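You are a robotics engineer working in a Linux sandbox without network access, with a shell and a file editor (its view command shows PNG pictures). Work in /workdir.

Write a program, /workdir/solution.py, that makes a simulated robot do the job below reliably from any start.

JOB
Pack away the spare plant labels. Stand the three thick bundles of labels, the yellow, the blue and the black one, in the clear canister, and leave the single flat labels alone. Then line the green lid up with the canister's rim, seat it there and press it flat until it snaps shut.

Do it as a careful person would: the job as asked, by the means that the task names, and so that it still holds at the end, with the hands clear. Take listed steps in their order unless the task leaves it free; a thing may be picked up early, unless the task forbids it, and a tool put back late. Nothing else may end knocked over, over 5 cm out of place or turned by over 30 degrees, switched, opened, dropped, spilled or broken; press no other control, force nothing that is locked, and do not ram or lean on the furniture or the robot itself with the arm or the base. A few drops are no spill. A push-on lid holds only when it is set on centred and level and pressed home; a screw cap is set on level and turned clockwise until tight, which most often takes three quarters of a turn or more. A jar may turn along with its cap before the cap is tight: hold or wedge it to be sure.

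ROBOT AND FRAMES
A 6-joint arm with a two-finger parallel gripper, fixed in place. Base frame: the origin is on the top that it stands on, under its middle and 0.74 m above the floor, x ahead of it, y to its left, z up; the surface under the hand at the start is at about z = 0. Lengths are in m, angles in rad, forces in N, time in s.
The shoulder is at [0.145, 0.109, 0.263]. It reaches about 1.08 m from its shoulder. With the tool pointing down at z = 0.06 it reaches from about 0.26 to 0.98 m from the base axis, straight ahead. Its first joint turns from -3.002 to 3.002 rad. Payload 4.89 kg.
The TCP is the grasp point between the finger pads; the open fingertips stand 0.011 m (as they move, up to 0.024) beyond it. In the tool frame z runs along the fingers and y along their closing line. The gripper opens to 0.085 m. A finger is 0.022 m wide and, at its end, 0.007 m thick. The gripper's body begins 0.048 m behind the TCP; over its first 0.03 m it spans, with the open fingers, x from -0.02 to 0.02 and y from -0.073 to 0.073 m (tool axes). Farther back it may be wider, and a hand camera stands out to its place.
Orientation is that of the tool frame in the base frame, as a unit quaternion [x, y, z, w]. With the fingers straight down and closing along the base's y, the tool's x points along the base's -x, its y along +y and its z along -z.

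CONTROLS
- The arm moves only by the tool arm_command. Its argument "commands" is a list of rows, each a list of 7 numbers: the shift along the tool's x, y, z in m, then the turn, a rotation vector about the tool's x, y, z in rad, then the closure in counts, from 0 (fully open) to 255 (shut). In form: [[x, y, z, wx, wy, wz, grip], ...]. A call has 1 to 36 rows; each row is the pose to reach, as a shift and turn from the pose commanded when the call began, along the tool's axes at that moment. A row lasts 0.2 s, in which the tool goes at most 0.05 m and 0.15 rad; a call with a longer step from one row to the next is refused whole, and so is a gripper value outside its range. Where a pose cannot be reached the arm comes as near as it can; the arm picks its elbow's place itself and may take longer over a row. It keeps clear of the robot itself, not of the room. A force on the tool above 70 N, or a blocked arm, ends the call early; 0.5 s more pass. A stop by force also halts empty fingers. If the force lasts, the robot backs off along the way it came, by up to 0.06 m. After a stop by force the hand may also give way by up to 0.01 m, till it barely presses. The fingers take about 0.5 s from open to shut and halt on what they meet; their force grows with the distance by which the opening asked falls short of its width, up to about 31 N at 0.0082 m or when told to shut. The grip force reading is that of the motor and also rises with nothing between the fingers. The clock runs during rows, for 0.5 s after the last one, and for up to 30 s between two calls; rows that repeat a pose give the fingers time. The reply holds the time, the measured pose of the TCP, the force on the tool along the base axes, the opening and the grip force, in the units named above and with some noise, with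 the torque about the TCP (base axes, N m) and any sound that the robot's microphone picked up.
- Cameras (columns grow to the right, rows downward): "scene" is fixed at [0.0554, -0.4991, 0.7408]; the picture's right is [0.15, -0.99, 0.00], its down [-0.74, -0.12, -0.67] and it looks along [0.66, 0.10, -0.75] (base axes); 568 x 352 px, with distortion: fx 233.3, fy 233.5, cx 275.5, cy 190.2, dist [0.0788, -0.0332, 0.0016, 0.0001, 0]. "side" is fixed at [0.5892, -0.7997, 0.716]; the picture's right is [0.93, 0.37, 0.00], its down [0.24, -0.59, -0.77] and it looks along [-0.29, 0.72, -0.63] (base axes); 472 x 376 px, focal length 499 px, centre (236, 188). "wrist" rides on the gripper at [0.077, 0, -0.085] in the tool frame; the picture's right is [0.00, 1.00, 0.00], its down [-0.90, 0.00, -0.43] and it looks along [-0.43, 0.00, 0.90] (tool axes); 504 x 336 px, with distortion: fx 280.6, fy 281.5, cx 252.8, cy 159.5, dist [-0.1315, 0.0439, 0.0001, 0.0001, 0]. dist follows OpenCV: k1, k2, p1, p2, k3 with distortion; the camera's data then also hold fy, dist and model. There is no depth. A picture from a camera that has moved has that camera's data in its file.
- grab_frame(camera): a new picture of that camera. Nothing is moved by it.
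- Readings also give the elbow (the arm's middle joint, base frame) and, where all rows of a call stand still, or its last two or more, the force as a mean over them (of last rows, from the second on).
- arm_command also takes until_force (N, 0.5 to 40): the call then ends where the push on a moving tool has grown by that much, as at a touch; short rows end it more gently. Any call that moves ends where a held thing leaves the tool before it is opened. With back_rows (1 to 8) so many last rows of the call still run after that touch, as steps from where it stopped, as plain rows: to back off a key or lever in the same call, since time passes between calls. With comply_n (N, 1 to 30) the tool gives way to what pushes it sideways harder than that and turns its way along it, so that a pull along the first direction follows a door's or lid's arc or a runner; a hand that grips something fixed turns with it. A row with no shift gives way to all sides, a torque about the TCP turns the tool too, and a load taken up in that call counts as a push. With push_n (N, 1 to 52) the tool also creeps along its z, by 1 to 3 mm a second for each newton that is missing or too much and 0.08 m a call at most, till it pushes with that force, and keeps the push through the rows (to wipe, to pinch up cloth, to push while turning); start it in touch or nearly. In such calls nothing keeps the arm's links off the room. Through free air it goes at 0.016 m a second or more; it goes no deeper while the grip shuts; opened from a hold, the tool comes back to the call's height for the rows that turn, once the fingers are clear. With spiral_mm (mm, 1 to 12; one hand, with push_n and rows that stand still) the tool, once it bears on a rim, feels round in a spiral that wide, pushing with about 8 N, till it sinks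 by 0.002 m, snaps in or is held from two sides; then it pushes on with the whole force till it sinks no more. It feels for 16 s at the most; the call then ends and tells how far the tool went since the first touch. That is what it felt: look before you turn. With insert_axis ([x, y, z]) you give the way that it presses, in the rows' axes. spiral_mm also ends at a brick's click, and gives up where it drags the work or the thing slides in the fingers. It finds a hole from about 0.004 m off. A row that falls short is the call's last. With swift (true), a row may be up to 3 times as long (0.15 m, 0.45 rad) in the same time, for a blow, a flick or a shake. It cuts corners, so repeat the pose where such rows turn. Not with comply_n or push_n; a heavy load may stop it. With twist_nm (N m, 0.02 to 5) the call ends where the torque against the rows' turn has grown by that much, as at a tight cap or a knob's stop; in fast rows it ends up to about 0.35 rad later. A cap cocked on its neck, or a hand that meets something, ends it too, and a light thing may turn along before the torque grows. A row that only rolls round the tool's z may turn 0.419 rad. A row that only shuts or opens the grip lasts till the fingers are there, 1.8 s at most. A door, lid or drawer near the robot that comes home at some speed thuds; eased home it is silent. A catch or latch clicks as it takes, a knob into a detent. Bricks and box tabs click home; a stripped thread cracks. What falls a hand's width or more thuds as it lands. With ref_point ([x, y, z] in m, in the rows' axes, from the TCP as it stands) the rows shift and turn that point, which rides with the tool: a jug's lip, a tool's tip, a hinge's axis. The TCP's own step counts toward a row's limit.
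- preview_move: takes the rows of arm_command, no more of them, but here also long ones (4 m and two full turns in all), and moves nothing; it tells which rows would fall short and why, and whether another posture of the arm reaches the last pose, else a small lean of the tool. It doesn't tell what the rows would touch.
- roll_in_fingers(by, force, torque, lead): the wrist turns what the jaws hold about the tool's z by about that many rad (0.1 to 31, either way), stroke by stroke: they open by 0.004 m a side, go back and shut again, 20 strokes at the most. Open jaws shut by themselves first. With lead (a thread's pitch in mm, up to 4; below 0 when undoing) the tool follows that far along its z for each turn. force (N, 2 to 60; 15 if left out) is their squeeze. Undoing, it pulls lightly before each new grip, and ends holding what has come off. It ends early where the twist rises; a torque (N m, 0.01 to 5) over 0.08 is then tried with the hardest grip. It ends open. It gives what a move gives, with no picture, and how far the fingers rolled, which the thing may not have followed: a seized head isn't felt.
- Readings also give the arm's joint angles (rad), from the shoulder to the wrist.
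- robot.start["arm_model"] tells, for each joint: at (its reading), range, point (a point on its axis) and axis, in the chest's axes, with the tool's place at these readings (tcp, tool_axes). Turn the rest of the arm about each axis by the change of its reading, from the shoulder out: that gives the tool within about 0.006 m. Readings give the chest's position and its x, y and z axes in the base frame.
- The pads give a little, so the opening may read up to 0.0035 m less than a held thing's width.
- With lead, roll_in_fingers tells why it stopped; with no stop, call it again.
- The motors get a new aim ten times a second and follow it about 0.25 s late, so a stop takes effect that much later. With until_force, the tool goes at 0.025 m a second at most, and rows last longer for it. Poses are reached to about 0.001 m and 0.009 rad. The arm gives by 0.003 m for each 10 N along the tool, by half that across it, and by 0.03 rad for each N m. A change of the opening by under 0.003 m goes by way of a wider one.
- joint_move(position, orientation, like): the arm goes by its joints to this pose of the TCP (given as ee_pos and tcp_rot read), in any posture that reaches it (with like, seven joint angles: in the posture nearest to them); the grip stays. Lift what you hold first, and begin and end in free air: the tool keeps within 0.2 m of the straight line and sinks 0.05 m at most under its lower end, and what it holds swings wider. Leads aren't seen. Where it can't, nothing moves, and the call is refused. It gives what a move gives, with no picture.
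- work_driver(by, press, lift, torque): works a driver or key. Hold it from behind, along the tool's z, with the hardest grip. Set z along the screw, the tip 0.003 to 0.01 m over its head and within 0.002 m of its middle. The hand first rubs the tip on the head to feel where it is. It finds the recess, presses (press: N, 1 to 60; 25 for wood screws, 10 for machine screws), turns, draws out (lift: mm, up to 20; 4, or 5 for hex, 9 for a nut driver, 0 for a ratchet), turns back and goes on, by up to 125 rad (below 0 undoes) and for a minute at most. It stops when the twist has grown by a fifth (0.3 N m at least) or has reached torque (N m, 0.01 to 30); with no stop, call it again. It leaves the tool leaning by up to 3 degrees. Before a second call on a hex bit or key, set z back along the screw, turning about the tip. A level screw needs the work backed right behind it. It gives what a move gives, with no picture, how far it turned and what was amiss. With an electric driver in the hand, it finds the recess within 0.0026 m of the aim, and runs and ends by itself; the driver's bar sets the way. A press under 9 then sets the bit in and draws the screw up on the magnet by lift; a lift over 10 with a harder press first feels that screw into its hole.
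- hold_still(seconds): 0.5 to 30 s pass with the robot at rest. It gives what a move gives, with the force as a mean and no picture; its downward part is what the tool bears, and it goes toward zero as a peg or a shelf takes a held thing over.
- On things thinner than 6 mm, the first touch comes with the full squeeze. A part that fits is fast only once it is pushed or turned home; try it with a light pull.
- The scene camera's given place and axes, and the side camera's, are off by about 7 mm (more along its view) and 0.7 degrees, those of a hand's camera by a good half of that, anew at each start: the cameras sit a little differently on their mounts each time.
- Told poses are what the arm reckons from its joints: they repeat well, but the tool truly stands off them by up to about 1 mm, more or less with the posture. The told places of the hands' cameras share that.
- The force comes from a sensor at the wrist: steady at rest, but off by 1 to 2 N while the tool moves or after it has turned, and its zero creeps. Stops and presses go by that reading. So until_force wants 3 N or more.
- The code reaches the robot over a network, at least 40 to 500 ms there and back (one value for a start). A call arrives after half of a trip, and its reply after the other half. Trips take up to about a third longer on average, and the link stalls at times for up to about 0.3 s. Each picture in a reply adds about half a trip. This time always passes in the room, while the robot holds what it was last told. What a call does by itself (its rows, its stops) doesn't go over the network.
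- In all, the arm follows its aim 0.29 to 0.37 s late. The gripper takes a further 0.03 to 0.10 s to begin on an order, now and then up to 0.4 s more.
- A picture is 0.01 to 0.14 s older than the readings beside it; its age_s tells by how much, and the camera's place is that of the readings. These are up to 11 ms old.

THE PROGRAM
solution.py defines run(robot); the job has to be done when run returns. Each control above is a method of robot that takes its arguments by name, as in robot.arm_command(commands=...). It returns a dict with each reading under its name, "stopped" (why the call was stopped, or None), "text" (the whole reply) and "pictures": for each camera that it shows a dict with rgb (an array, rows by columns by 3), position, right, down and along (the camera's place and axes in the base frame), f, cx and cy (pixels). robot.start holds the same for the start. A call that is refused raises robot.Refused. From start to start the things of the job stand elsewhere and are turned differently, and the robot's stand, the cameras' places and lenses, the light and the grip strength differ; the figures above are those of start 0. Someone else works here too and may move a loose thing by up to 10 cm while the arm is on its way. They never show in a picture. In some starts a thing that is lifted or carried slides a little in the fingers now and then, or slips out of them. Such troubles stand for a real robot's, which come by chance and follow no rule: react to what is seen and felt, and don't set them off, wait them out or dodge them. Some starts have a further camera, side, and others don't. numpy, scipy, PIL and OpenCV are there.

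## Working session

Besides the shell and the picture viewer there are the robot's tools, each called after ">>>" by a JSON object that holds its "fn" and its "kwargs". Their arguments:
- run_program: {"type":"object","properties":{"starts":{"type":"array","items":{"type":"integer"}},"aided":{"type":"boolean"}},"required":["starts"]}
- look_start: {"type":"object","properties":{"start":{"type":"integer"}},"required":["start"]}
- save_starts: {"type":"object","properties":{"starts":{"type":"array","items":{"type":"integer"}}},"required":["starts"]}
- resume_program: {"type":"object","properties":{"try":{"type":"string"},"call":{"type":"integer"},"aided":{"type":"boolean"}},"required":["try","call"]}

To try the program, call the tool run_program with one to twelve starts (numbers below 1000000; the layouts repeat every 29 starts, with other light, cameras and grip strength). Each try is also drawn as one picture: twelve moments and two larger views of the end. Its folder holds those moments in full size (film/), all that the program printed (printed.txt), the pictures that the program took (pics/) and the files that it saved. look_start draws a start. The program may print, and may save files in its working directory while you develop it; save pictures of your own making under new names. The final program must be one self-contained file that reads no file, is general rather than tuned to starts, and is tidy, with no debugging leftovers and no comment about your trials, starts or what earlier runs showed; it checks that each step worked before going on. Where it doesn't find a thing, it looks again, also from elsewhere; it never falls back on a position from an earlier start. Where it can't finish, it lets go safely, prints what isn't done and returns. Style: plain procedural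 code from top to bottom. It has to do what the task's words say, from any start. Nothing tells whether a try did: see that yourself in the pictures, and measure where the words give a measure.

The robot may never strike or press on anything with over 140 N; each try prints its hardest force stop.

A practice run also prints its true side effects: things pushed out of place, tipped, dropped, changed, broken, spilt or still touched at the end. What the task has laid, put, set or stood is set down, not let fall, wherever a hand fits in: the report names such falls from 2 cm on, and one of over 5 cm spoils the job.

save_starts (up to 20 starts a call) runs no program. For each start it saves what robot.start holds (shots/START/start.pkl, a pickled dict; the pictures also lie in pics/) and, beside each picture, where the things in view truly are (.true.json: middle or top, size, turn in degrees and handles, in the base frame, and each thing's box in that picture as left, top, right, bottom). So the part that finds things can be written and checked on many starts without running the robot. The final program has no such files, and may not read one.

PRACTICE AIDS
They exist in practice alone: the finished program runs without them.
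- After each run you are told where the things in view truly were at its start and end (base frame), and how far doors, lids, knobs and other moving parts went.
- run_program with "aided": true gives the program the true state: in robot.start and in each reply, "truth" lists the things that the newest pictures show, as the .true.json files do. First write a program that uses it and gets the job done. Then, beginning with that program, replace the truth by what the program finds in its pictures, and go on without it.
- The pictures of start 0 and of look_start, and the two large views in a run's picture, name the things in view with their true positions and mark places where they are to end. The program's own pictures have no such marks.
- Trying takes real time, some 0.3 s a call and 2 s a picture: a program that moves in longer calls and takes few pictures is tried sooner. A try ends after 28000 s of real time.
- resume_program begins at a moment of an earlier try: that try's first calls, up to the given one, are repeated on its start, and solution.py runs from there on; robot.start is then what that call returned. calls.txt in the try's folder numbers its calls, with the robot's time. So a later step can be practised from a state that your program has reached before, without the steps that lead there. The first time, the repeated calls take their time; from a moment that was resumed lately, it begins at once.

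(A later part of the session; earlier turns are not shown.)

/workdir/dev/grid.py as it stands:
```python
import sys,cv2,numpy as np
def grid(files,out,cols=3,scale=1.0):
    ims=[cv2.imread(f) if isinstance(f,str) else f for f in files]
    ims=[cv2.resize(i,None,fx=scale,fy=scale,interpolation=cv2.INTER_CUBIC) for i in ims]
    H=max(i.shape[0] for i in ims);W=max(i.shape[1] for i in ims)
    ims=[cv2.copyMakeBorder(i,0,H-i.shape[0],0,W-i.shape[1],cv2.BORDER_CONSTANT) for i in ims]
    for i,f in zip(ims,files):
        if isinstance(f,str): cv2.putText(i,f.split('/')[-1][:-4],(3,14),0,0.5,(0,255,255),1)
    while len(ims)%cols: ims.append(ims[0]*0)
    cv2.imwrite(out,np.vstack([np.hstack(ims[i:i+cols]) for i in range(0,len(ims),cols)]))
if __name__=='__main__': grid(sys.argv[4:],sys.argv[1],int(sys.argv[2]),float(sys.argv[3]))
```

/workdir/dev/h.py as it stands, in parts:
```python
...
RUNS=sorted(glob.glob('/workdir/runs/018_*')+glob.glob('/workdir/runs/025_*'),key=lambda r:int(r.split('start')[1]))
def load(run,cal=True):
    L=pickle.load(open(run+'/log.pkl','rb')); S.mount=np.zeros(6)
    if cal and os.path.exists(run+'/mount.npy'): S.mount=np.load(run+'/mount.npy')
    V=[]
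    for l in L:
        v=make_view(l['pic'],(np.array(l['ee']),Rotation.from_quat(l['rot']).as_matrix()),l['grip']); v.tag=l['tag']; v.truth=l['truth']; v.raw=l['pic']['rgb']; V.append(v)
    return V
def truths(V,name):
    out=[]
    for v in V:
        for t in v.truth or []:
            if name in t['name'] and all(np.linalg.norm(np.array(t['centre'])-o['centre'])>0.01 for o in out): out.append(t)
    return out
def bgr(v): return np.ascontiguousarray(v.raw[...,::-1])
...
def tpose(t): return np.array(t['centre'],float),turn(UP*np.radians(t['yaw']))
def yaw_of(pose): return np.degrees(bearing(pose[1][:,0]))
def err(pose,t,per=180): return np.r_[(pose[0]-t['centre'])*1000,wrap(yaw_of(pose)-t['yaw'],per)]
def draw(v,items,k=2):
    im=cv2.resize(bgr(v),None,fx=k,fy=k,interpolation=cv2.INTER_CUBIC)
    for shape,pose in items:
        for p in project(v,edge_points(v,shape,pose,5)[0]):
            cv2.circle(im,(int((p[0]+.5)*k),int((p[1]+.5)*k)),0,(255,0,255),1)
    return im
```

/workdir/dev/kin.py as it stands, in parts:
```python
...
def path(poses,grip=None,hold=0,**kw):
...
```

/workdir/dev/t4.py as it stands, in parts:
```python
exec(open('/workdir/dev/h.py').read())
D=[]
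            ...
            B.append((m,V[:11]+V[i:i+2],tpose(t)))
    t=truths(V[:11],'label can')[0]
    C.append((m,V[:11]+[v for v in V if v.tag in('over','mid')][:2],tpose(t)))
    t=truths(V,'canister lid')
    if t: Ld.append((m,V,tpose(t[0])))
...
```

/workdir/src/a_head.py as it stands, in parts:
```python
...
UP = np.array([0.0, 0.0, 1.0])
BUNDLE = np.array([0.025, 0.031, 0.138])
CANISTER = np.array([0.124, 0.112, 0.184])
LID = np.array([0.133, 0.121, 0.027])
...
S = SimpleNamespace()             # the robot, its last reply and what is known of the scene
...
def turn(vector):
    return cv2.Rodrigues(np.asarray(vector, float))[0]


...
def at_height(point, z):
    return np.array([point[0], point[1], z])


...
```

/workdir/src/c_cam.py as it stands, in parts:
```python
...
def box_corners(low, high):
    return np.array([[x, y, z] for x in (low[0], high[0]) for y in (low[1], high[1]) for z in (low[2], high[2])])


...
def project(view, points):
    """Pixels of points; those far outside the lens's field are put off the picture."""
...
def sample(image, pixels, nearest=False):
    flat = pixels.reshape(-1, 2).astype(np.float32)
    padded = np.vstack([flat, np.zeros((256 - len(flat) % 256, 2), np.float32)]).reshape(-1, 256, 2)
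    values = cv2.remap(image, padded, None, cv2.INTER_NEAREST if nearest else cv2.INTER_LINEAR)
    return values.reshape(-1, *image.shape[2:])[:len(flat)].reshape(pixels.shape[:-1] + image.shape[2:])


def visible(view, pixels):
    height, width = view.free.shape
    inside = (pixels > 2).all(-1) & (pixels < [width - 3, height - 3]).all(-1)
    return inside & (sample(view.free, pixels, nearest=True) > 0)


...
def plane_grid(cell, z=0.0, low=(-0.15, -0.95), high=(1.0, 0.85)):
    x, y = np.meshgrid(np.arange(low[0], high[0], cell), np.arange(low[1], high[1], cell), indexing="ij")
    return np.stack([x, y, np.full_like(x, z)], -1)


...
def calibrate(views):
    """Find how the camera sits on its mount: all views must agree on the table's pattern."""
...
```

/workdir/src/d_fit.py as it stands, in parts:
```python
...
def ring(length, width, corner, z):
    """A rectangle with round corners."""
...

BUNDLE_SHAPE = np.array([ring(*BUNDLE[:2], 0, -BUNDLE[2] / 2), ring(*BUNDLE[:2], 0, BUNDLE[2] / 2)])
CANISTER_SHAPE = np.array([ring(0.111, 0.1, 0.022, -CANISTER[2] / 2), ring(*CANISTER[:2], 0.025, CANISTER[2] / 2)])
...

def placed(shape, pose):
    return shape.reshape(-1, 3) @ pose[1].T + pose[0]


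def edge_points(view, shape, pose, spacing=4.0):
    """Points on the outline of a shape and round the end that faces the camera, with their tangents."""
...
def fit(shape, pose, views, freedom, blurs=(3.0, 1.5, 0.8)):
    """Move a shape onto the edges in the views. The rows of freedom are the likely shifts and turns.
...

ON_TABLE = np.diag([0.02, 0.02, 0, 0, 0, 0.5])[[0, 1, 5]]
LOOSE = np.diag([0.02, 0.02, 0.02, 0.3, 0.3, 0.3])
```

```bash
cd /workdir; python3 - <<'E'
s=open('/workdir/src/d_fit.py').read()
a=s.index('BUNDLE_SHAPE ='); b=s.index('def placed')
s=s[:a]+'''BUNDLE_SHAPE = np.array([ring(0.023, 0.0285, 0, -0.069), ring(0.023, 0.0285, 0, 0.0675)])
CANISTER_SHAPE = np.array([ring(0.107, 0.0968, 0.023, -0.092), ring(0.1225, 0.11, 0.023, 0.09)])
LID_SHAPE = np.array([ring(0.1328, 0.122, 0.0285, -0.0135), ring(0.1298, 0.1178, 0.0255, 0.0105)])


'''+s[b:]
open('/workdir/src/d_fit.py','w').write(s)
E
cat > src/e_find.py <<'E'
# ---------------------------------------------------------------- finding things

# Colours as multiples of the table's: of a face turned up, and of a side.
TINTS = {"yellow": ([1.16, 1.55, 1.5], [0.78, 0.86, 0.56]),
         "blue": ([0.47, 0.84, 2.45], [0.47, 0.58, 1.15]),
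         "black": ([0.47, 0.68, 1.42], [0.44, 0.45, 0.62])}
LID_TINT = [0.68, 1.45, 1.6]
CELL = 0.004


def table_colour(views):
    colours = np.vstack([view.rgb[view.free > 0][::11] for view in views])
    hue, saturation, value = cv2.cvtColor(colours[None] / 255, cv2.COLOR_RGB2HSV)[0].T
    return np.median(colours[(hue > 15) & (hue < 42) & (saturation > 0.5) & (value > 0.3)], axis=0)


def likeness(colours, tint, shade=0.3, cast=0.14):
    gap = np.log((colours + 8) / (np.minimum(S.wood * np.float32(tint), 255) + 8))
    light = gap.mean(-1)
    return np.exp(-0.5 * ((light / shade) ** 2 + ((gap - light[..., None]) ** 2).sum(-1) / cast ** 2))


def plane_map(views, grid, measure):
    """The mean, over the views, of a measure of what they show at the grid's points."""
    total, count = 0.0, 0.5
    for view in views:
        pixels = project(view, grid)
        seen = cv2.erode(visible(view, pixels).astype(np.float32), np.ones((3, 3)))
        total, count = total + measure(sample(view.rgb, pixels)) * seen, count + seen
    return total / count


def patch(length, width, yaw):
    """A filter, in grid cells, that averages over a turned rectangle."""
    cells = plane_grid(CELL, 0, (-0.096, -0.096), (0.098, 0.098)) @ turn(UP * yaw)
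    inside = (np.abs(cells[..., 0]) < length / 2) & (np.abs(cells[..., 1]) < width / 2)
    return inside / inside.sum()


def peaks(scores, grid, count):
    """The best places in a stack of score maps, each with the index of its map."""
    best = np.max(scores, axis=0)
    i, j = np.nonzero((best == ndimage.maximum_filter(best, 11)) & (best > 0))
    return [(grid[i[k], j[k]], np.argmax([score[i[k], j[k]] for score in scores]))
            for k in np.argsort(-best[i, j])[:count]]


def best_fit(shape, guesses, views, colour_match=lambda pose: 1.0):
    """Fit each guess, a pose with its freedom. Returns the best pose and how sure it is."""
    fits = [fit(shape, pose, views, freedom) for pose, freedom in guesses]
    scored = [(pose, support * colour_match(pose)) for pose, support in fits]
    return max(scored, key=lambda item: item[1], default=(None, 0.0))


def colour_match(views, points, tint):
    """Near 1 where the views show this colour at the points."""
    found = []
    for view in views:
        pixels = project(view, points)
        found.append(likeness(sample(view.rgb, pixels)[visible(view, pixels)], tint, 0.4, 0.2))
    found = np.concatenate(found)
    return min(1.0, found.sum() / (len(found) + 1) / 0.5)


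def search_canister(views):
    """The clear wall shows as a slight darkening that, at the rim's height, lies alike in all views."""
    def slope(colours):
        rise_x, rise_y = np.gradient(np.log(colours[..., 0] + 25))
        rise = rise_x + 1j * rise_y
        return rise / (np.abs(rise) + 0.04)

    grid, yaws, scores = plane_grid(CELL, CANISTER[2]), np.arange(0, np.pi, np.pi / 12), []
    slopes = plane_map(views, grid, slope)
    for yaw in yaws:
        inside = np.zeros((49, 49), np.float32)
        rim = (CANISTER_SHAPE[1] @ turn(UP * yaw).T)[:, 1::-1] / CELL + 24
        cv2.fillConvexPoly(inside, np.rint(rim * 16).astype(np.int32), 1.0, shift=4)
        along_x, along_y = np.gradient(-cv2.GaussianBlur(inside, (0, 0), 0.7))
        scores.append(cv2.filter2D(slopes.real, -1, along_x) + cv2.filter2D(slopes.imag, -1, along_y))
    guesses = [((at_height(p, CANISTER[2] / 2), turn(UP * (yaws[k] + quarter))), ON_TABLE)
               for p, k in peaks(scores, grid, 3) for quarter in (0, np.pi / 2)]
    return best_fit(CANISTER_SHAPE, guesses, views)


def upper_face(pose):
    """Points on whichever face of a bundle is turned up."""
    k = np.argmax(np.abs(pose[1][2]))
    points = box_corners(-0.25 * BUNDLE, 0.25 * BUNDLE)
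    points[:, k] = np.sign(pose[1][2, k]) * (BUNDLE[k] / 2 - 0.001)
    return placed(points, pose)


def search_bundle(views, name, lying):
    top, side = TINTS[name]
    grid, guesses = plane_grid(CELL, BUNDLE[0] if lying else BUNDLE[2]), []
    tops = plane_map(views, grid, lambda colours: likeness(colours, top))
    if lying:
        yaws = np.arange(0, np.pi, np.pi / 16)
        scores = [cv2.filter2D(tops, -1, patch(0.13, 0.022, yaw) - patch(0.18, 0.06, yaw)) for yaw in yaws]
        for p, k in peaks(scores, grid, 4):
            for down in (0, 1):
                R = turn(UP * yaws[k]) @ turn([0, np.pi / 2, 0]) @ turn(UP * down * np.pi / 2)
                guesses.append(((at_height(p, BUNDLE[down] / 2), R), RESTING))
    else:
        sides = plane_map(views, grid * [1, 1, 0.6], lambda colours: likeness(colours, side, 0.4, 0.25))
        score = cv2.filter2D(tops, -1, patch(0.02, 0.02, 0) - patch(0.06, 0.06, 0)) * (0.2 + sides)
        guesses = [((at_height(p, BUNDLE[2] / 2), turn(UP * yaw)), ON_TABLE)
                   for p, _ in peaks([score], grid, 3) for yaw in np.arange(0, np.pi, np.pi / 4)]
    return best_fit(BUNDLE_SHAPE, guesses, views, lambda pose: colour_match(views, upper_face(pose), top))


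def search_lid(views):
    grid = plane_grid(CELL, LID[2])
    green = plane_map(views, grid, lambda colours: likeness(colours, LID_TINT))
    guesses = [((at_height(p, LID[2] / 2), turn(UP * yaw)), RESTING)
               for p, _ in peaks([cv2.filter2D(green, -1, patch(0.12, 0.12, 0))], grid, 1)
               for yaw in np.arange(0, np.pi, np.pi / 8)]
    return best_fit(LID_SHAPE, guesses, views, lambda pose: colour_match(views, placed(LID_SHAPE[1] * 0.7, pose), LID_TINT))
E
cat >> src/d_fit.py <<'E'
RESTING = np.diag([0.02, 0.02, 0.002, 0.04, 0.04, 0.5])
E
cat > dev/t5.py <<'E'
exec(open('/workdir/dev/h.py').read())
for run in RUNS:
    V=load(run); sv=[v for v in V if v.tag=='survey']; t0=time.time(); S.wood=table_colour(sv).astype(np.float32)
    s=run[-7:]
    def rep(r,name):
        pose,sc=r; T=truths(V,name)
        if pose is None: return ' | none'
        if not T: return ' | (%.2f)'%sc
        t=min(T,key=lambda t:np.linalg.norm(t['centre']-pose[0])); e=err(pose,t)
        return ' | %4.1f %4.0f %.2f'%(min(np.linalg.norm(e[:3]),99),e[3],sc)
    s+=rep(search_canister(sv),'label can'); r=search_lid(sv); s+=rep(r,'canister lid')
    c=np.median(np.vstack([sample(v.rgb,project(v,r[0][0][None])) for v in sv if visible(v,project(v,r[0][0][None]))[0]]),0)/S.wood
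    for n in TINTS: s+=rep(search_bundle(sv,n,False),'bundle')+' L%.2f'%search_bundle(sv,n,True)[1]
    print(s,c.round(2),round(time.time()-t0,1))
E
timeout 570 python3 dev/t5.py
```

```text
_start0 | 99.0   45 0.42 |  2.0    0 0.83 |  1.0    1 0.77 L0.45 |  1.1    2 0.83 L0.55 |  0.4   -3 0.83 L0.53 [0.72 1.61 1.88] 4.8
_start2 | 99.0  -27 0.45 |  2.1   -0 0.88 |  1.2   -0 0.82 L0.34 |  1.3    0 0.90 L0.58 |  0.9   -0 0.88 L0.32 [0.71 1.52 1.82] 4.7
_start3 | 99.0   -9 0.46 |  1.7    0 0.83 |  1.8    1 0.81 L0.35 |  1.0   -1 0.82 L0.58 |  1.0   -0 0.87 L0.39 [0.79 1.64 2.08] 4.7
_start4 |  1.1    0 0.75 |  2.0   -0 0.80 |  1.1    3 0.79 L0.35 |  0.6    2 0.82 L0.48 |  0.8   -3 0.79 L0.53 [0.74 1.5  1.82] 4.8
_start5 |  0.7   -0 0.72 |  1.9    0 0.82 |  0.9    1 0.83 L0.48 |  1.2    2 0.86 L0.58 |  1.3    0 0.88 L0.41 [0.7  1.52 1.76] 4.9
_start6 | 99.0   80 0.40 |  2.4   -0 0.83 |  1.5   -1 0.79 L0.27 | 99.0   22 0.33 L0.85 |  0.8   -3 0.79 L0.69 [0.77 1.56 2.  ] 4.8
_start7 | 99.0  -10 0.46 |  3.5   -0 0.84 |  1.6   -2 0.79 L0.32 |  0.5   -1 0.83 L0.55 |  0.9   -1 0.88 L0.66 [0.8  1.63 2.02] 4.7
_start8 | 99.0   67 0.41 |  2.6    0 0.81 |  1.4    3 0.78 L0.29 |  1.8    3 0.79 L0.49 |  2.1   -2 0.78 L0.48 [0.73 1.61 1.89] 4.8
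_start9 | 99.0   19 0.46 |  2.0    0 0.83 |  0.2   -2 0.82 L0.44 |  0.7   -2 0.84 L0.58 |  0.7    1 0.87 L0.50 [0.77 1.67 1.97] 4.8
start10 | 99.0   39 0.42 |  2.1   -0 0.84 |  1.3    1 0.85 L0.32 |  1.8   -1 0.85 L0.59 |  1.5    0 0.87 L0.54 [0.75 1.58 1.96] 4.8
start12 | 99.0  -28 0.43 |  1.9   -0 0.84 |  0.6   -4 0.74 L0.27 |  0.7    1 0.76 L0.49 |  0.7    1 0.75 L0.65 [0.82 1.53 1.96] 4.7
start16 | 99.0    6 0.46 |  2.1   -0 0.84 |  1.3    1 0.84 L0.31 |  0.9    1 0.88 L0.62 |  0.8   -0 0.83 L0.50 [0.76 1.62 1.99] 4.3
start18 | 99.0  -43 0.44 |  1.2    0 0.83 |  2.6   -0 0.73 L0.45 |  1.4   -3 0.77 L0.54 |  0.8   -4 0.76 L0.45 [0.68 1.49 1.69] 4.3
start20 | 99.0  -79 0.39 |  1.6    0 0.82 |  0.3    2 0.82 L0.33 |  0.1    0 0.76 L0.51 |  0.7   -2 0.74 L0.27 [0.74 1.63 1.98] 4.2
start23 | 99.0  -80 0.49 |  3.1   -0 0.86 |  1.8    0 0.75 L0.34 |  1.1    0 0.79 L0.56 |  1.7    0 0.85 L0.58 [0.85 1.42 2.06] 4.1
start24 | 99.0  -77 0.43 |  1.9    0 0.84 |  0.2    1 0.80 L0.34 |  0.8    0 0.86 L0.59 |  0.9    1 0.85 L0.52 [0.77 1.72 2.06] 4.0
```

```bash
cd /workdir; cat > dev/t6.py <<'E'
exec(open('/workdir/dev/h.py').read())
ims=[]
for run in RUNS[:3]:
    V=load(run); sv=V[:11]
    def slope(colours):
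        rise_x, rise_y = np.gradient(np.log(colours[..., 0] + 25))
        rise = rise_x + 1j * rise_y
        return rise / (np.abs(rise) + 0.04)
    grid=plane_grid(CELL,0.184); sl=plane_map(sv,grid,slope); cnt=plane_map(sv,grid,lambda c:np.ones(c.shape[:2]))
    im=np.dstack([128+200*sl.real,128+200*sl.imag,cnt*128]).clip(0,255).astype(np.uint8)
    t=truths(sv,'label can')[0]; c=(np.array(t['centre'][:2])-grid[0,0,:2])/CELL
    cv2.circle(im,(int(c[1]),int(c[0])),2,(0,0,255),-1); ims.append(im)
montage(ims,'out/a.png',2,1.6)
E
python3 dev/t6.py
```

```text
(no output)
```

View /workdir/out/a.png

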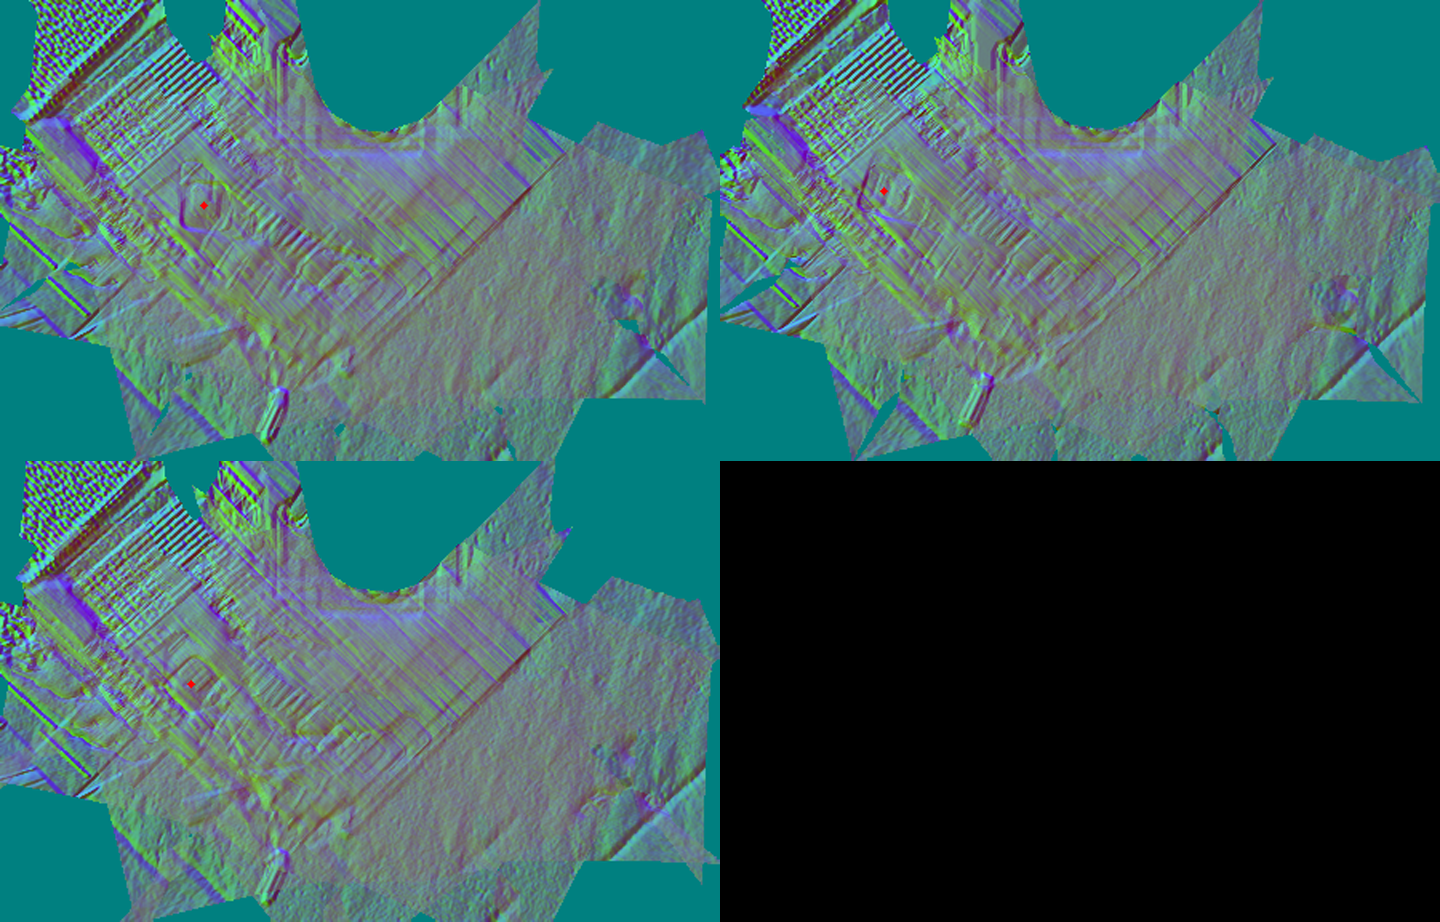

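```bash
cd /workdir; cat > dev/t6.py <<'E'
exec(open('/workdir/dev/h.py').read())
ims=[]
for run in RUNS:
    V=load(run); sv=V[:11]; S.wood=table_colour(sv)
    t=truths(sv,'label can')[0]; P=placed(CANISTER_SHAPE[1]*[.7,.7,.7],tpose(t)); C=[]
    for v in sv:
        px=project(v,P); C.append(sample(v.rgb,px)[visible(v,px)])
    C=np.vstack(C)/S.wood; print(np.median(C,0).round(2),np.percentile(np.log(C[:,0]/C[:,1]),[20,50,80]).round(2),np.percentile(np.log(C[:,2]/C[:,1]),[20,50,80]).round(2))
    grid=plane_grid(CELL,0.13); m=plane_map(sv,grid,lambda c:likeness(c,[.76,.86,1.15],0.3,0.1))
    im=cv2.cvtColor((m*300).clip(0,255).astype(np.uint8),cv2.COLOR_GRAY2BGR)
    c=(np.array(t['centre'][:2])-grid[0,0,:2])/CELL
    cv2.circle(im,(int(c[1]),int(c[0])),2,(0,0,255),-1); ims.append(im)
montage(ims[::2][:6]+ims[-3:],'out/a.png',3,1)
E
python3 dev/t6.py
```

```text
[0.8  0.95 1.37] [-0.29 -0.18 -0.14] [0.3  0.39 0.54]
[0.75 0.86 1.24] [-0.24 -0.14 -0.1 ] [0.27 0.35 0.45]
[0.77 0.86 1.21] [-0.29 -0.13 -0.09] [0.27 0.38 0.6 ]
[0.87 0.99 1.29] [-0.19 -0.13 -0.1 ] [0.24 0.3  0.44]
[0.84 0.97 1.29] [-0.26 -0.15 -0.11] [0.28 0.37 0.53]
[0.53 0.72 1.07] [-0.4  -0.3  -0.13] [0.28 0.56 0.68]
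[0.77 0.85 1.17] [-0.27 -0.11 -0.08] [0.26 0.34 0.55]
[0.78 0.92 1.21] [-0.3  -0.17 -0.1 ] [0.22 0.3  0.44]
[0.76 0.86 1.2 ] [-0.29 -0.16 -0.13] [0.32 0.4  0.56]
[0.76 0.84 1.06] [-0.26 -0.15 -0.1 ] [0.25 0.4  0.54]
[0.81 0.91 1.18] [-0.23 -0.14 -0.08] [0.16 0.32 0.5 ]
[0.74 0.84 1.14] [-0.25 -0.16 -0.11] [0.27 0.36 0.54]
[0.81 0.92 1.28] [-0.29 -0.16 -0.11] [0.29 0.35 0.57]
[0.71 0.8  1.11] [-0.34 -0.17 -0.11] [0.25 0.38 0.63]
[0.93 1.   1.34] [-0.27 -0.08 -0.05] [0.17 0.3  0.53]
[0.73 0.81 1.07] [-0.28 -0.12 -0.08] [0.19 0.32 0.53]
```

View /workdir/out/a.png

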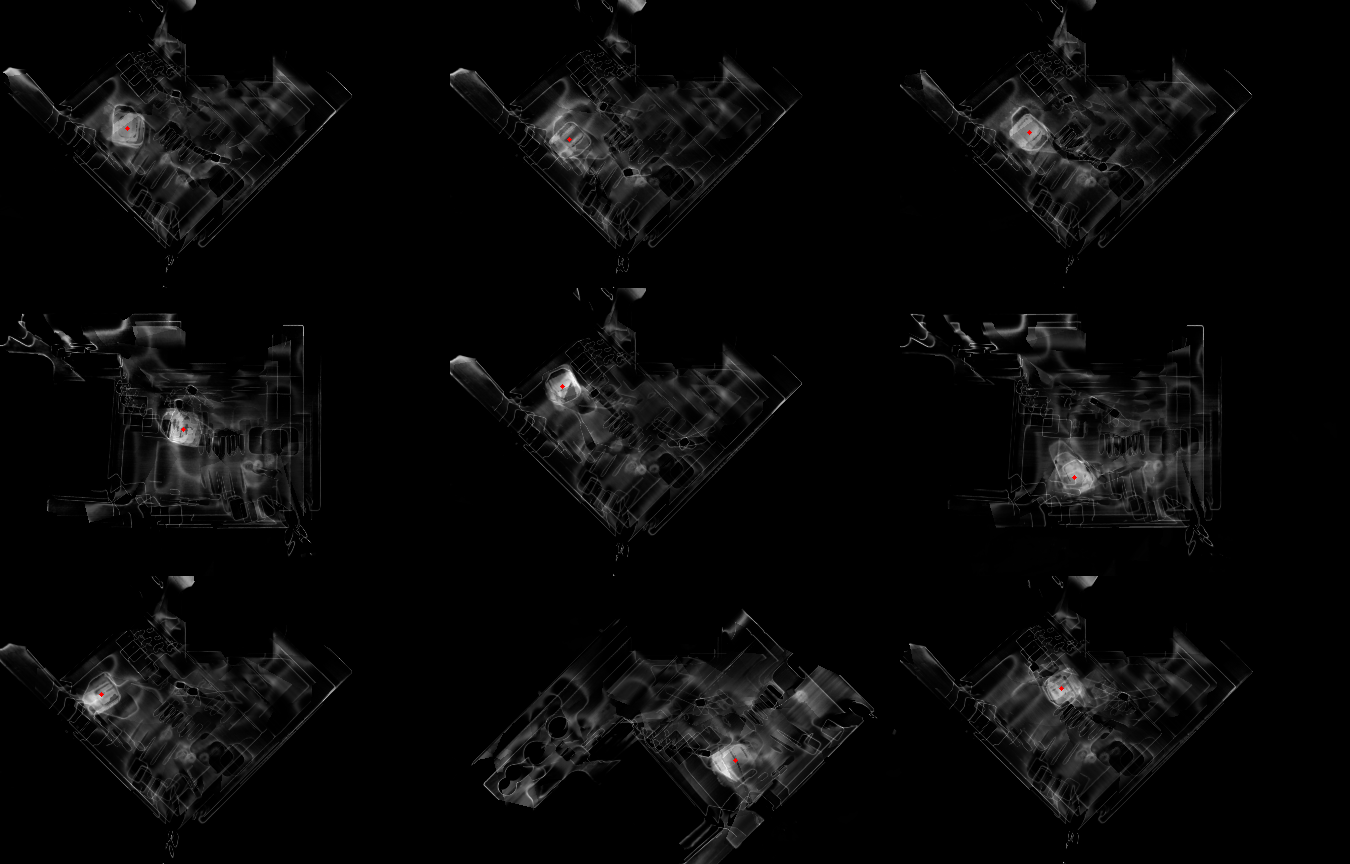

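```bash
cd /workdir; python3 - <<'E'
s=open('/workdir/src/e_find.py').read()
s=s.replace("LID_TINT = [0.68, 1.45, 1.6]","LID_TINT = [0.75, 1.58, 1.93]\nCANISTER_TINT = [0.77, 0.87, 1.2]")
s=s.replace("total, count = 0.0, 0.5","total, count = 0.0, 1.0")
s=s.replace('''    guesses = [((at_height(p, CANISTER[2] / 2), turn(UP * (yaws[k] + quarter))), ON_TABLE)
               for p, k in peaks(scores, grid, 3) for''','''    tint = plane_map(views, grid * [1, 1, 0.7], lambda colours: likeness(colours, CANISTER_TINT, 0.3, 0.1))
    scores = np.array(scores) * (0.03 + cv2.filter2D(tint, -1, patch(0.1, 0.1, 0)))
    guesses = [((at_height(p, CANISTER[2] / 2), turn(UP * (yaws[k] + quarter))), ON_TABLE)
               for p, k in peaks(scores, grid, 5) for''')
open('/workdir/src/e_find.py','w').write(s)
E
cat > dev/t5.py <<'E'
exec(open('/workdir/dev/h.py').read())
for run in RUNS:
    V=load(run); sv=[v for v in V if v.tag=='survey']; t0=time.time(); S.wood=table_colour(sv).astype(np.float32)
    s=run[-7:]
    def rep(r,name):
        pose,sc=r; T=truths(V,name)
        if pose is None: return ' | none'
        t=min(T,key=lambda t:np.linalg.norm(t['centre']-pose[0])); e=err(pose,t)
        return ' | %4.1f %4.0f %.2f'%(min(np.linalg.norm(e[:3]),99),e[3],sc)
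    s+=rep(search_canister(sv),'label can')+rep(search_canister(sv[:5]),'label can')+rep(search_canister(sv[5:]),'label can')
    for v in [v for v in V if v.tag in('over','after')][:4]: s+=rep(search_canister([v]),'label can')
    print(s,round(time.time()-t0,1))
E
timeout 570 python3 dev/t5.py
```

```text
_start0 |  0.8   -0 0.76 |  0.8   -0 0.77 |  0.8   -0 0.75 |  0.8    0 0.54 | 99.0  -42 0.34 |  0.9   -0 0.55 |  1.5    0 0.53 2.9
_start2 |  0.6    0 0.70 |  0.9    0 0.72 |  0.6    0 0.69 |  0.1    1 0.54 | 99.0  -30 0.34 |  0.3   -1 0.53 |  0.9    0 0.56 2.7
_start3 |  1.1    0 0.71 |  1.2   -0 0.73 |  1.1    0 0.69 |  0.7   -1 0.57 | 99.0    0 0.37 |  1.0    1 0.59 |  4.3   -6 0.35 2.7
_start4 |  1.1    0 0.75 |  0.9    0 0.77 |  1.4    0 0.73 |  1.6   -0 0.52 | 48.0   18 0.30 |  0.7    0 0.58 |  1.6    0 0.53 2.7
_start5 |  0.7   -0 0.72 |  0.6   -0 0.73 |  0.9   -1 0.72 |  1.7   -1 0.50 |  9.9  -19 0.38 |  0.5    0 0.55 |  1.5   -1 0.51 2.8
_start6 |  8.8   85 0.45 |  9.0   85 0.45 | 36.3   -3 0.41 | 99.0   -7 0.29 |  2.3    1 0.50 | 45.9   64 0.27 2.5
_start7 |  1.2   -1 0.71 |  0.7   -1 0.74 |  1.9   -0 0.71 | 99.0   10 0.37 2.0
_start8 |  1.0   -0 0.69 |  0.8   -0 0.72 |  1.5   -0 0.69 |  1.3   -1 0.55 | 99.0  -28 0.35 |  1.5   -0 0.57 |  1.8   -1 0.51 2.9
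_start9 |  0.8   -0 0.67 |  0.3   -0 0.77 | 15.7  -62 0.32 |  1.0    0 0.59 |  0.7   -4 0.50 | 41.3  -74 0.38 | 99.0  -61 0.29 2.9
start10 | 50.1   25 0.41 |  1.7   -0 0.71 | 12.0  -65 0.40 |  1.8   -0 0.52 | 94.1   33 0.34 | 99.0  -62 0.50 |  2.0    1 0.57 2.9
start12 |  0.9    0 0.67 |  0.8   -0 0.68 | 99.0   21 0.36 | 99.0  -29 0.32 |  2.6   -1 0.56 | 99.0  -28 0.32 | 99.0   64 0.27 2.8
start16 |  1.3    0 0.70 |  1.1    0 0.75 |  1.5   -0 0.69 |  1.2   -1 0.58 |  1.4   -0 0.55 |  0.5    0 0.57 | 47.0    7 0.35 2.8
start18 |  1.9   -0 0.69 |  1.3    0 0.69 |  2.1   -0 0.68 |  1.9   -0 0.58 | 99.0   52 0.31 |  2.2    0 0.58 |  2.5    0 0.58 2.8
start20 |  0.5    0 0.69 |  0.2    0 0.71 |  0.8    1 0.66 | 99.0   13 0.34 |  0.3    1 0.51 |  0.1    2 0.59 2.6
start23 |  1.9    0 0.73 | 14.9  -19 0.35 |  1.1    1 0.72 |  2.2    0 0.51 |  2.7    2 0.55 |  1.7    1 0.52 |  2.5    0 0.49 2.9
start24 |  1.1   -0 0.74 |  1.3   -0 0.79 |  0.9    0 0.72 |  1.3   -1 0.51 | 99.0   13 0.39 |  1.2   -1 0.58 |  0.6   -1 0.54 2.8
```

```bash
cd /workdir; cat > dev/t6.py <<'E'
exec(open('/workdir/dev/h.py').read())
ims=[]
for run in (RUNS[5],RUNS[9]):
    V=load(run); sv=V[:11]; S.wood=table_colour(sv)
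    t=truths(sv,'label can')[0]; pose=tpose(t); n=0
    print(fit(CANISTER_SHAPE,pose,sv,ON_TABLE)[1])
    for v in sv:
        px=project(v,pose[0][None])
        if visible(v,px)[0] and n<6:
            x,y=px[0].astype(int); im=cv2.copyMakeBorder(bgr(v),100,100,100,100,0); ims.append(im[y:y+200,x:x+200]); n+=1
    while n<6: ims.append(ims[0]*0); n+=1
montage(ims,'out/a.png',6,1.25)
E
python3 dev/t6.py
```

```text
0.6589057551725501
0.7073429158879784
```

View /workdir/out/a.png

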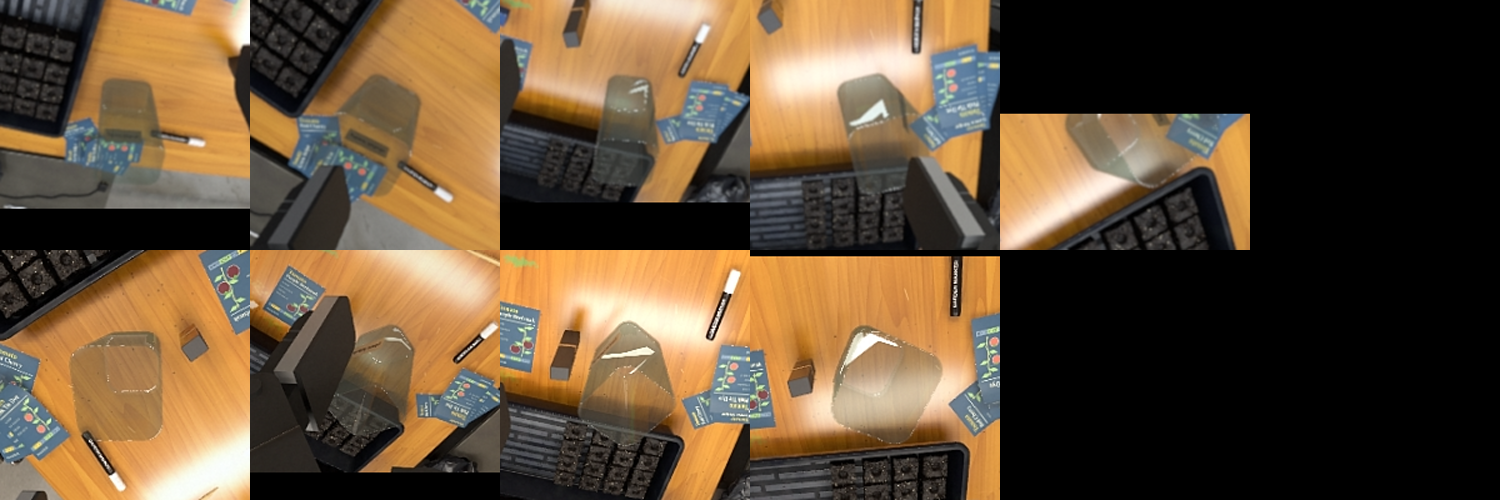

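```bash
cd /workdir; python3 - <<'E'
s=open('/workdir/src/e_find.py').read()
a=s.index('def search_canister'); b=s.index('def upper_face')
s=s[:a]+'''def search_canister(views):
    """Look for its outline round each place where the table shows through a tint."""
    grid = plane_grid(CELL, 0.7 * CANISTER[2])
    tint = plane_map(views, grid, lambda colours: likeness(colours, CANISTER_TINT, 0.3, 0.1))
    guesses = [(pose, ON_TABLE) for p, _ in peaks([cv2.filter2D(tint, -1, patch(0.1, 0.1, 0))], grid, 3)
               for pose in scan(CANISTER_SHAPE, at_height(p, CANISTER[2] / 2), views)]
    return best_fit(CANISTER_SHAPE, guesses, views)


'''+s[b:]
s=s.replace("maximum_filter(best, 11)","maximum_filter(best, 15)")
open('/workdir/src/e_find.py','w').write(s)
s=open('/workdir/src/d_fit.py').read()
a=s.index('ON_TABLE =')
s=s[:a]+'''def edge_directions(view):
    """A picture of the edges, each as a unit vector at twice its angle, so that its sign drops out."""
    down, right = np.gradient(np.log(view.rgb + 25), axis=(0, 1))
    doubled = ((right + 1j * down) ** 2).sum(-1)
    doubled *= view.free / (np.abs(doubled) + 0.03 ** 2)
    return cv2.GaussianBlur(np.dstack([doubled.real, doubled.imag]).astype(np.float32), (0, 0), 1.0)


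def scan(shape, middle, views, reach=0.06):
    """The few upright poses near middle whose outlines lie best along edges."""
    views = [view for view in views if visible(view, project(view, placed(shape, (middle, np.eye(3))))).mean() > 0.3]
    edges = [edge_directions(view) for view in views]
    shifts, found = plane_grid(0.005, 0, (-reach, -reach), (reach, reach)).reshape(-1, 1, 3), []
    for yaw in np.arange(0, np.pi, np.pi / 16):
        score = np.zeros(len(shifts))
        for view, image in zip(views, edges):
            points, tangents = edge_points(view, shape, (middle, turn(UP * yaw)), 10.0)
            along = (project(view, points + 0.01 * tangents) - project(view, points)) @ [1, 1j]
            normal = -np.exp(2j * np.angle(along))
            score += (sample(image, project(view, points + shifts)) @ [1, -1j] @ normal).real
        found.append((score.max(), (middle + shifts[score.argmax(), 0], turn(UP * yaw))))
    return [pose for _, pose in sorted(found, key=lambda item: -item[0])[:4]]


'''+s[a:]
open('/workdir/src/d_fit.py','w').write(s)
E
timeout 570 python3 dev/t5.py
```

```text
_start0 |  0.8   -0 0.76 |  0.8   -0 0.78 |  0.8   -1 0.75 |  0.8    0 0.55 |  1.6   -1 0.60 |  0.9   -0 0.55 |  1.5    0 0.53 4.0
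_start2 |  0.6    0 0.70 |  0.9    0 0.74 |  0.7    0 0.69 |  0.1    1 0.55 |  0.9   -0 0.63 |  0.3   -1 0.54 |  1.0    0 0.56 3.9
_start3 |  1.1    0 0.71 |  1.2   -0 0.73 |  1.1    0 0.70 |  0.7   -1 0.57 |  0.5    2 0.53 |  1.0    1 0.59 |  0.7    0 0.61 3.8
_start4 |  1.1    0 0.75 |  0.9   -0 0.77 |  1.4    0 0.73 |  1.6   -0 0.52 | 99.0   10 0.53 |  0.7    0 0.58 |  1.6    0 0.53 3.7
_start5 |  0.7   -0 0.72 |  0.6   -0 0.73 |  0.9   -1 0.72 |  1.8   -1 0.51 |  1.4   -0 0.57 |  0.5    0 0.55 |  1.5   -1 0.51 4.1
_start6 |  1.6   -0 0.66 | 15.6   79 0.38 |  0.8   -0 0.63 | 99.0   -5 0.37 |  2.3    1 0.51 |  2.4    0 0.59 3.6
_start7 |  1.2   -1 0.72 |  0.7   -1 0.74 |  1.9   -0 0.72 | 99.0   11 0.36 2.7
_start8 |  1.0   -0 0.69 |  0.8   -0 0.72 |  1.5   -0 0.69 |  1.3   -1 0.55 |  1.9   -1 0.59 |  1.5   -0 0.57 |  1.8   -1 0.52 3.7
_start9 |  0.8   -0 0.67 |  0.3   -0 0.77 |  1.5    0 0.65 |  1.0    0 0.59 |  1.5    0 0.62 |  0.7   -0 0.56 |  1.3   -0 0.62 3.3
start10 |  1.4    0 0.71 |  1.7   -0 0.71 |  1.3    0 0.73 |  1.9   -0 0.51 |  1.6    1 0.59 |  2.1   -0 0.47 |  2.0    1 0.57 3.1
start12 |  0.9    0 0.67 |  0.8   -0 0.68 |  1.1    1 0.68 |  1.7   -0 0.52 |  2.3    1 0.58 |  1.5    0 0.53 |  2.0    1 0.55 3.4
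start16 |  1.3    0 0.71 |  1.1    0 0.75 |  1.5   -0 0.70 |  1.2   -1 0.58 | 99.0  -79 0.58 |  0.5    0 0.57 | 99.0  -82 0.53 3.5
start18 |  1.9   -0 0.69 |  1.3    0 0.69 |  2.1   -0 0.68 |  1.9   -0 0.57 |  2.8    1 0.58 |  2.2    0 0.58 |  2.5    0 0.58 3.5
start20 |  0.5    0 0.69 |  0.2    0 0.71 |  0.9    0 0.69 |  0.6   -0 0.59 |  0.3    1 0.52 |  0.1    2 0.60 3.1
start23 |  1.9    0 0.73 |  2.3    0 0.78 |  1.2    1 0.72 |  2.2    0 0.50 |  2.8    2 0.55 |  1.7    1 0.52 |  2.5    0 0.49 3.3
start24 |  1.1   -0 0.74 |  1.3   -0 0.79 |  0.9    0 0.72 |  1.3   -1 0.52 |  0.8    1 0.58 |  1.2   -1 0.56 |  0.7   -1 0.55 3.5
```

```bash
cd /workdir; python3 - <<'E'
exec(open('/workdir/dev/h.py').read())
ims=[]
for r in sorted(glob.glob('runs/026_*')+glob.glob('runs/027_*')):
    V=load(r); print(r,[v.tag[:4] for v in V],[t['tilt'] for v in V for t in v.truth if 'lid' in t['name'] and v.tag=='held'])
V=load('runs/027_start41')
for tag in ('lidpre','lidlow','pinch','down'): ims.append(bgr([v for v in V if v.tag==tag][0]))
H=[v for v in V if v.tag=='held']; ims+= [bgr(H[0]),bgr(H[-1])]
montage(ims,'out/a.png',3,1.05)
E
```

```text
runs/026_start30 ['find', 'find', 'find', 'lidp', 'lidl', 'push', 'pinc', 'held'] [0]
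runs/026_start36 ['find', 'find', 'find', 'lidp', 'lidl', 'push', 'pinc', 'held', 'held', 'held', 'down', 'pinc', 'held', 'held', 'held', 'down', 'pinc', 'held', 'held', 'held', 'down'] [0, 0, 1, 0, 0, 0, 1, 0, 0]
runs/026_start41 ['find', 'find', 'find', 'lidp', 'lidl', 'push', 'pinc', 'held'] [0]
runs/026_start6 ['find', 'find', 'find', 'lidp', 'lidl', 'push', 'pinc', 'held', 'held', 'held', 'down', 'pinc', 'held', 'held', 'held', 'down', 'pinc', 'held', 'held', 'held', 'down'] [1, 1, 3, 1, 1, 1, 3, 3, 8]
runs/026_start64 ['find', 'find', 'find', 'lidp', 'lidl', 'push', 'pinc', 'held', 'held', 'held'] [1, 1, 0]
runs/026_start7 ['find', 'find', 'find', 'lidp', 'lidl', 'push', 'pinc', 'held', 'held', 'held', 'down', 'pinc', 'held', 'held', 'held', 'down', 'pinc', 'held', 'held', 'held', 'down'] [3, 3, 0, 3, 3, 6, 2, 2, 2]
runs/027_start41 ['find', 'find', 'find', 'lidp', 'lidl', 'push', 'pinc', 'held', 'held', 'held', 'down', 'pinc', 'held', 'held', 'held', 'down', 'pinc', 'held', 'held', 'held', 'down'] [0, 5, 8, 16, 16, 11, 0, 0, 0]
runs/027_start64 ['find', 'find', 'find', 'lidp', 'lidl', 'push', 'pinc', 'held', 'held', 'held', 'down', 'pinc', 'held', 'held', 'held', 'down', 'pinc', 'held', 'held', 'held', 'down'] [10, 10, 10, 3, 3, 3, 1, 1, 1]
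runs/027_start70 ['find', 'find', 'find', 'lidp', 'lidl', 'push', 'pinc', 'held', 'held', 'held', 'down', 'pinc', 'held', 'held', 'held', 'down', 'pinc', 'held', 'held', 'held', 'down'] [0, 1, 0, 1, 1, 1, 0, 1, 0]
```

View /workdir/out/a.png

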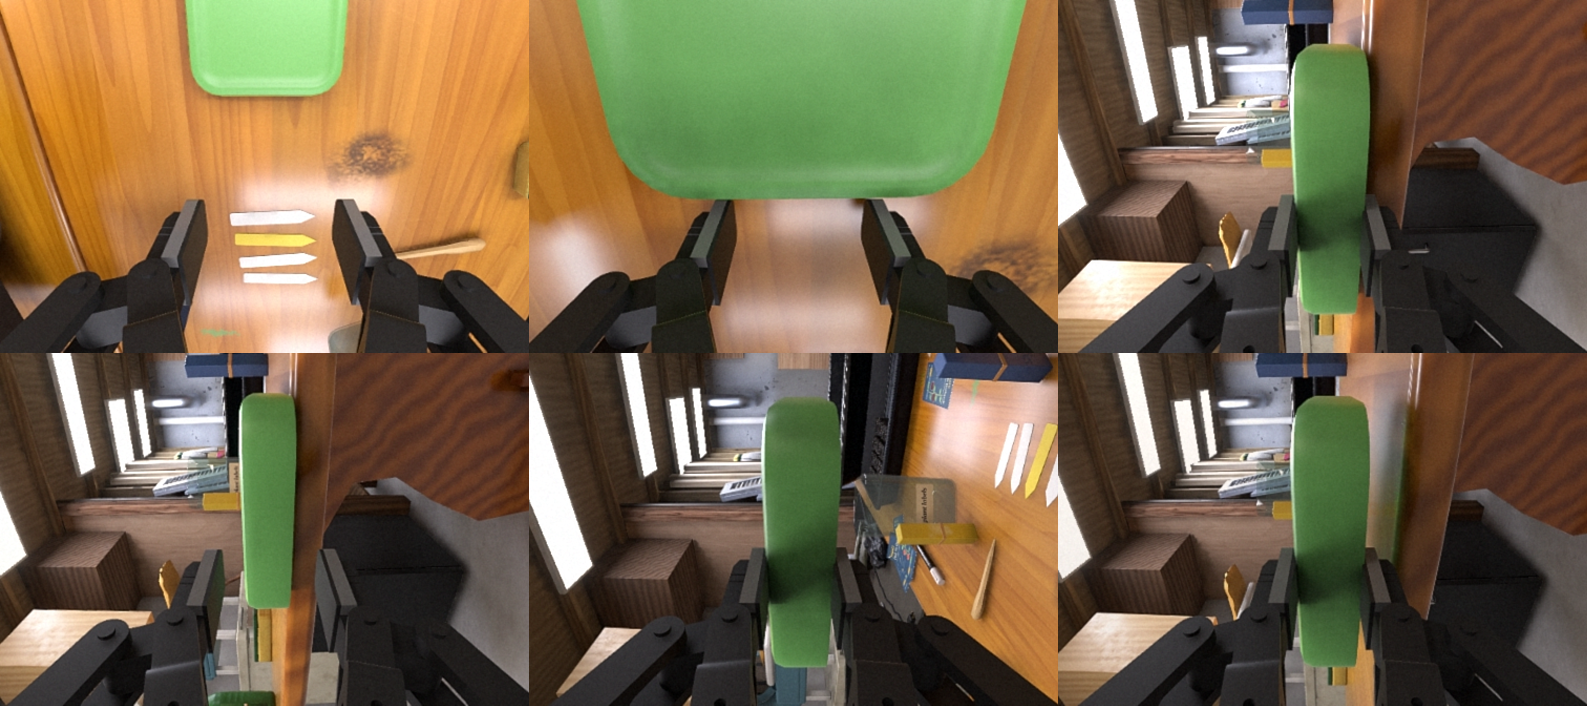

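```bash
cd /workdir; cat > dev/t7.py <<'E'
exec(open('/workdir/dev/h.py').read())
items=[]
for r in sorted(glob.glob('runs/026_*')+glob.glob('runs/027_*')):
    V=load(r)
    # mount from the top views
    if not os.path.exists(r+'/mount.npy'):
        calibrate([v for v in V if v.tag in('find','lidpre','pushed')]); np.save(r+'/mount.npy',S.mount); V=load(r)
    for v in V:
        t=[t for t in v.truth if 'lid' in t['name']]
        if t and v.tag in('pinch','pushed') and t[0]['tilt']<2: items.append((S.mount.copy(),v,tpose(t[0])))
print(len(items))
F=np.diag([.003,.003,.002,.02,.02,.02])
def make(x): return np.array([ring(x[0],x[0]-.012,x[1],-.0135),ring(x[2],x[2]-.012,x[1]+(x[2]-x[0])/2,x[3]),ring(x[4],x[4]-.012,x[1]+(x[4]-x[0])/2,x[5]),ring(x[6],x[6]-.012,x[1]+(x[6]-x[0])/2,x[7])])
def score(x):
    tot=[]
    for m,v,pose in items[::2]:
        S.mount=m; tot.append(fit(make(x),pose,[v],F,(3,1.5,0.8,0.6))[1])
    return np.mean(tot)
x=np.array([.133,.028,.133,.005,.131,.010,.126,.0135]); best=score(x); print(best)
for s in (0.001,0.0005):
    for rep in range(2):
        for k in range(1,len(x)):
            for d in (s,-s):
                while True:
                    y=x.copy(); y[k]+=d; sc=score(y)
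                    if sc>best: best,x=sc,y
                    else: break
        print(x.round(4),best)
ims=[]
for m,v,pose in items:
    S.mount=m; p,sup=fit(make(x),pose,[v],F,(3,1.5,0.8,0.6)); print(v.tag,err(p,dict(centre=pose[0],yaw=yaw_of(pose))).round(1),round(sup,2))
    if v.tag=='pinch' and len(ims)<2: ims.append(draw(v,[(make(x),p)],3)[80:950,600:1000])
montage(ims,'out/a.png',2,1)
E
timeout 570 python3 dev/t7.py
```

```text
28
0.5928008890840732
[0.133  0.028  0.131  0.005  0.128  0.011  0.126  0.0135] 0.820102391016474
[0.133  0.028  0.131  0.004  0.127  0.011  0.126  0.0135] 0.8250446829707209
[0.133  0.028  0.1305 0.0035 0.127  0.011  0.1265 0.0135] 0.8277308025835062
[0.133  0.0285 0.131  0.004  0.127  0.011  0.1265 0.0135] 0.831564091157465
pushed [ 0.5 -0.  -0.5  0.2] 0.78
pinch [ 1.  -0.8 -0.1 -0.2] 0.75
pushed [-1.4 -0.8  3.4  0. ] 0.91
pinch [ 0.1 -0.3 -0.1 -0.4] 0.76
pinch [-0.1 -0.5 -0.2 -0.6] 0.77
pinch [ 0.2  0.2  0.6 -0.6] 0.78
pushed [-0.5 -2.4  3.2 -0. ] 0.9
pinch [ 1.  -0.2  0.2  0.1] 0.75
pushed [-1.1 -0.6  3.4 -0. ] 0.89
pinch [-0.2  0.2  1.2  0.1] 0.72
pinch [-0.6  0.6  0.6 -0.7] 0.74
pinch [-0.2 -0.   1.2 -0.4] 0.71
pushed [ 0.2 -1.4  3.2  0.1] 0.89
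pinch [-0.8  0.3 -1.8 -1.1] 0.72
pushed [ 1.3 -1.8  3.6 -0.2] 0.89
pinch [ 2.   0.2  0.2 -0.2] 0.8
pushed [-1.1 -2.3  3.3 -0. ] 0.89
pinch [1.9 0.1 0.5 0.3] 0.76
pinch [ 1.6 -0.8  0.8  0.1] 0.76
pinch [ 1.9 -0.6  0.4 -0. ] 0.77
pushed [ 0.2 -1.4  3.2  0.2] 0.88
pinch [ 0.7 -0.5  0.3 -0.2] 0.72
pinch [ 0.3 -1.5 -0.1 -0. ] 0.73
pinch [-0.3 -0.4 -1.1  0. ] 0.66
pushed [ 0.3 -0.8  3.2 -0.4] 0.89
pinch [-0.5  2.  -1.1 -1.2] 0.62
pinch [ 0.6 -0.1 -0.2 -0.5] 0.71
pinch [ 0.2  2.6 -1.2 -1. ] 0.62
```

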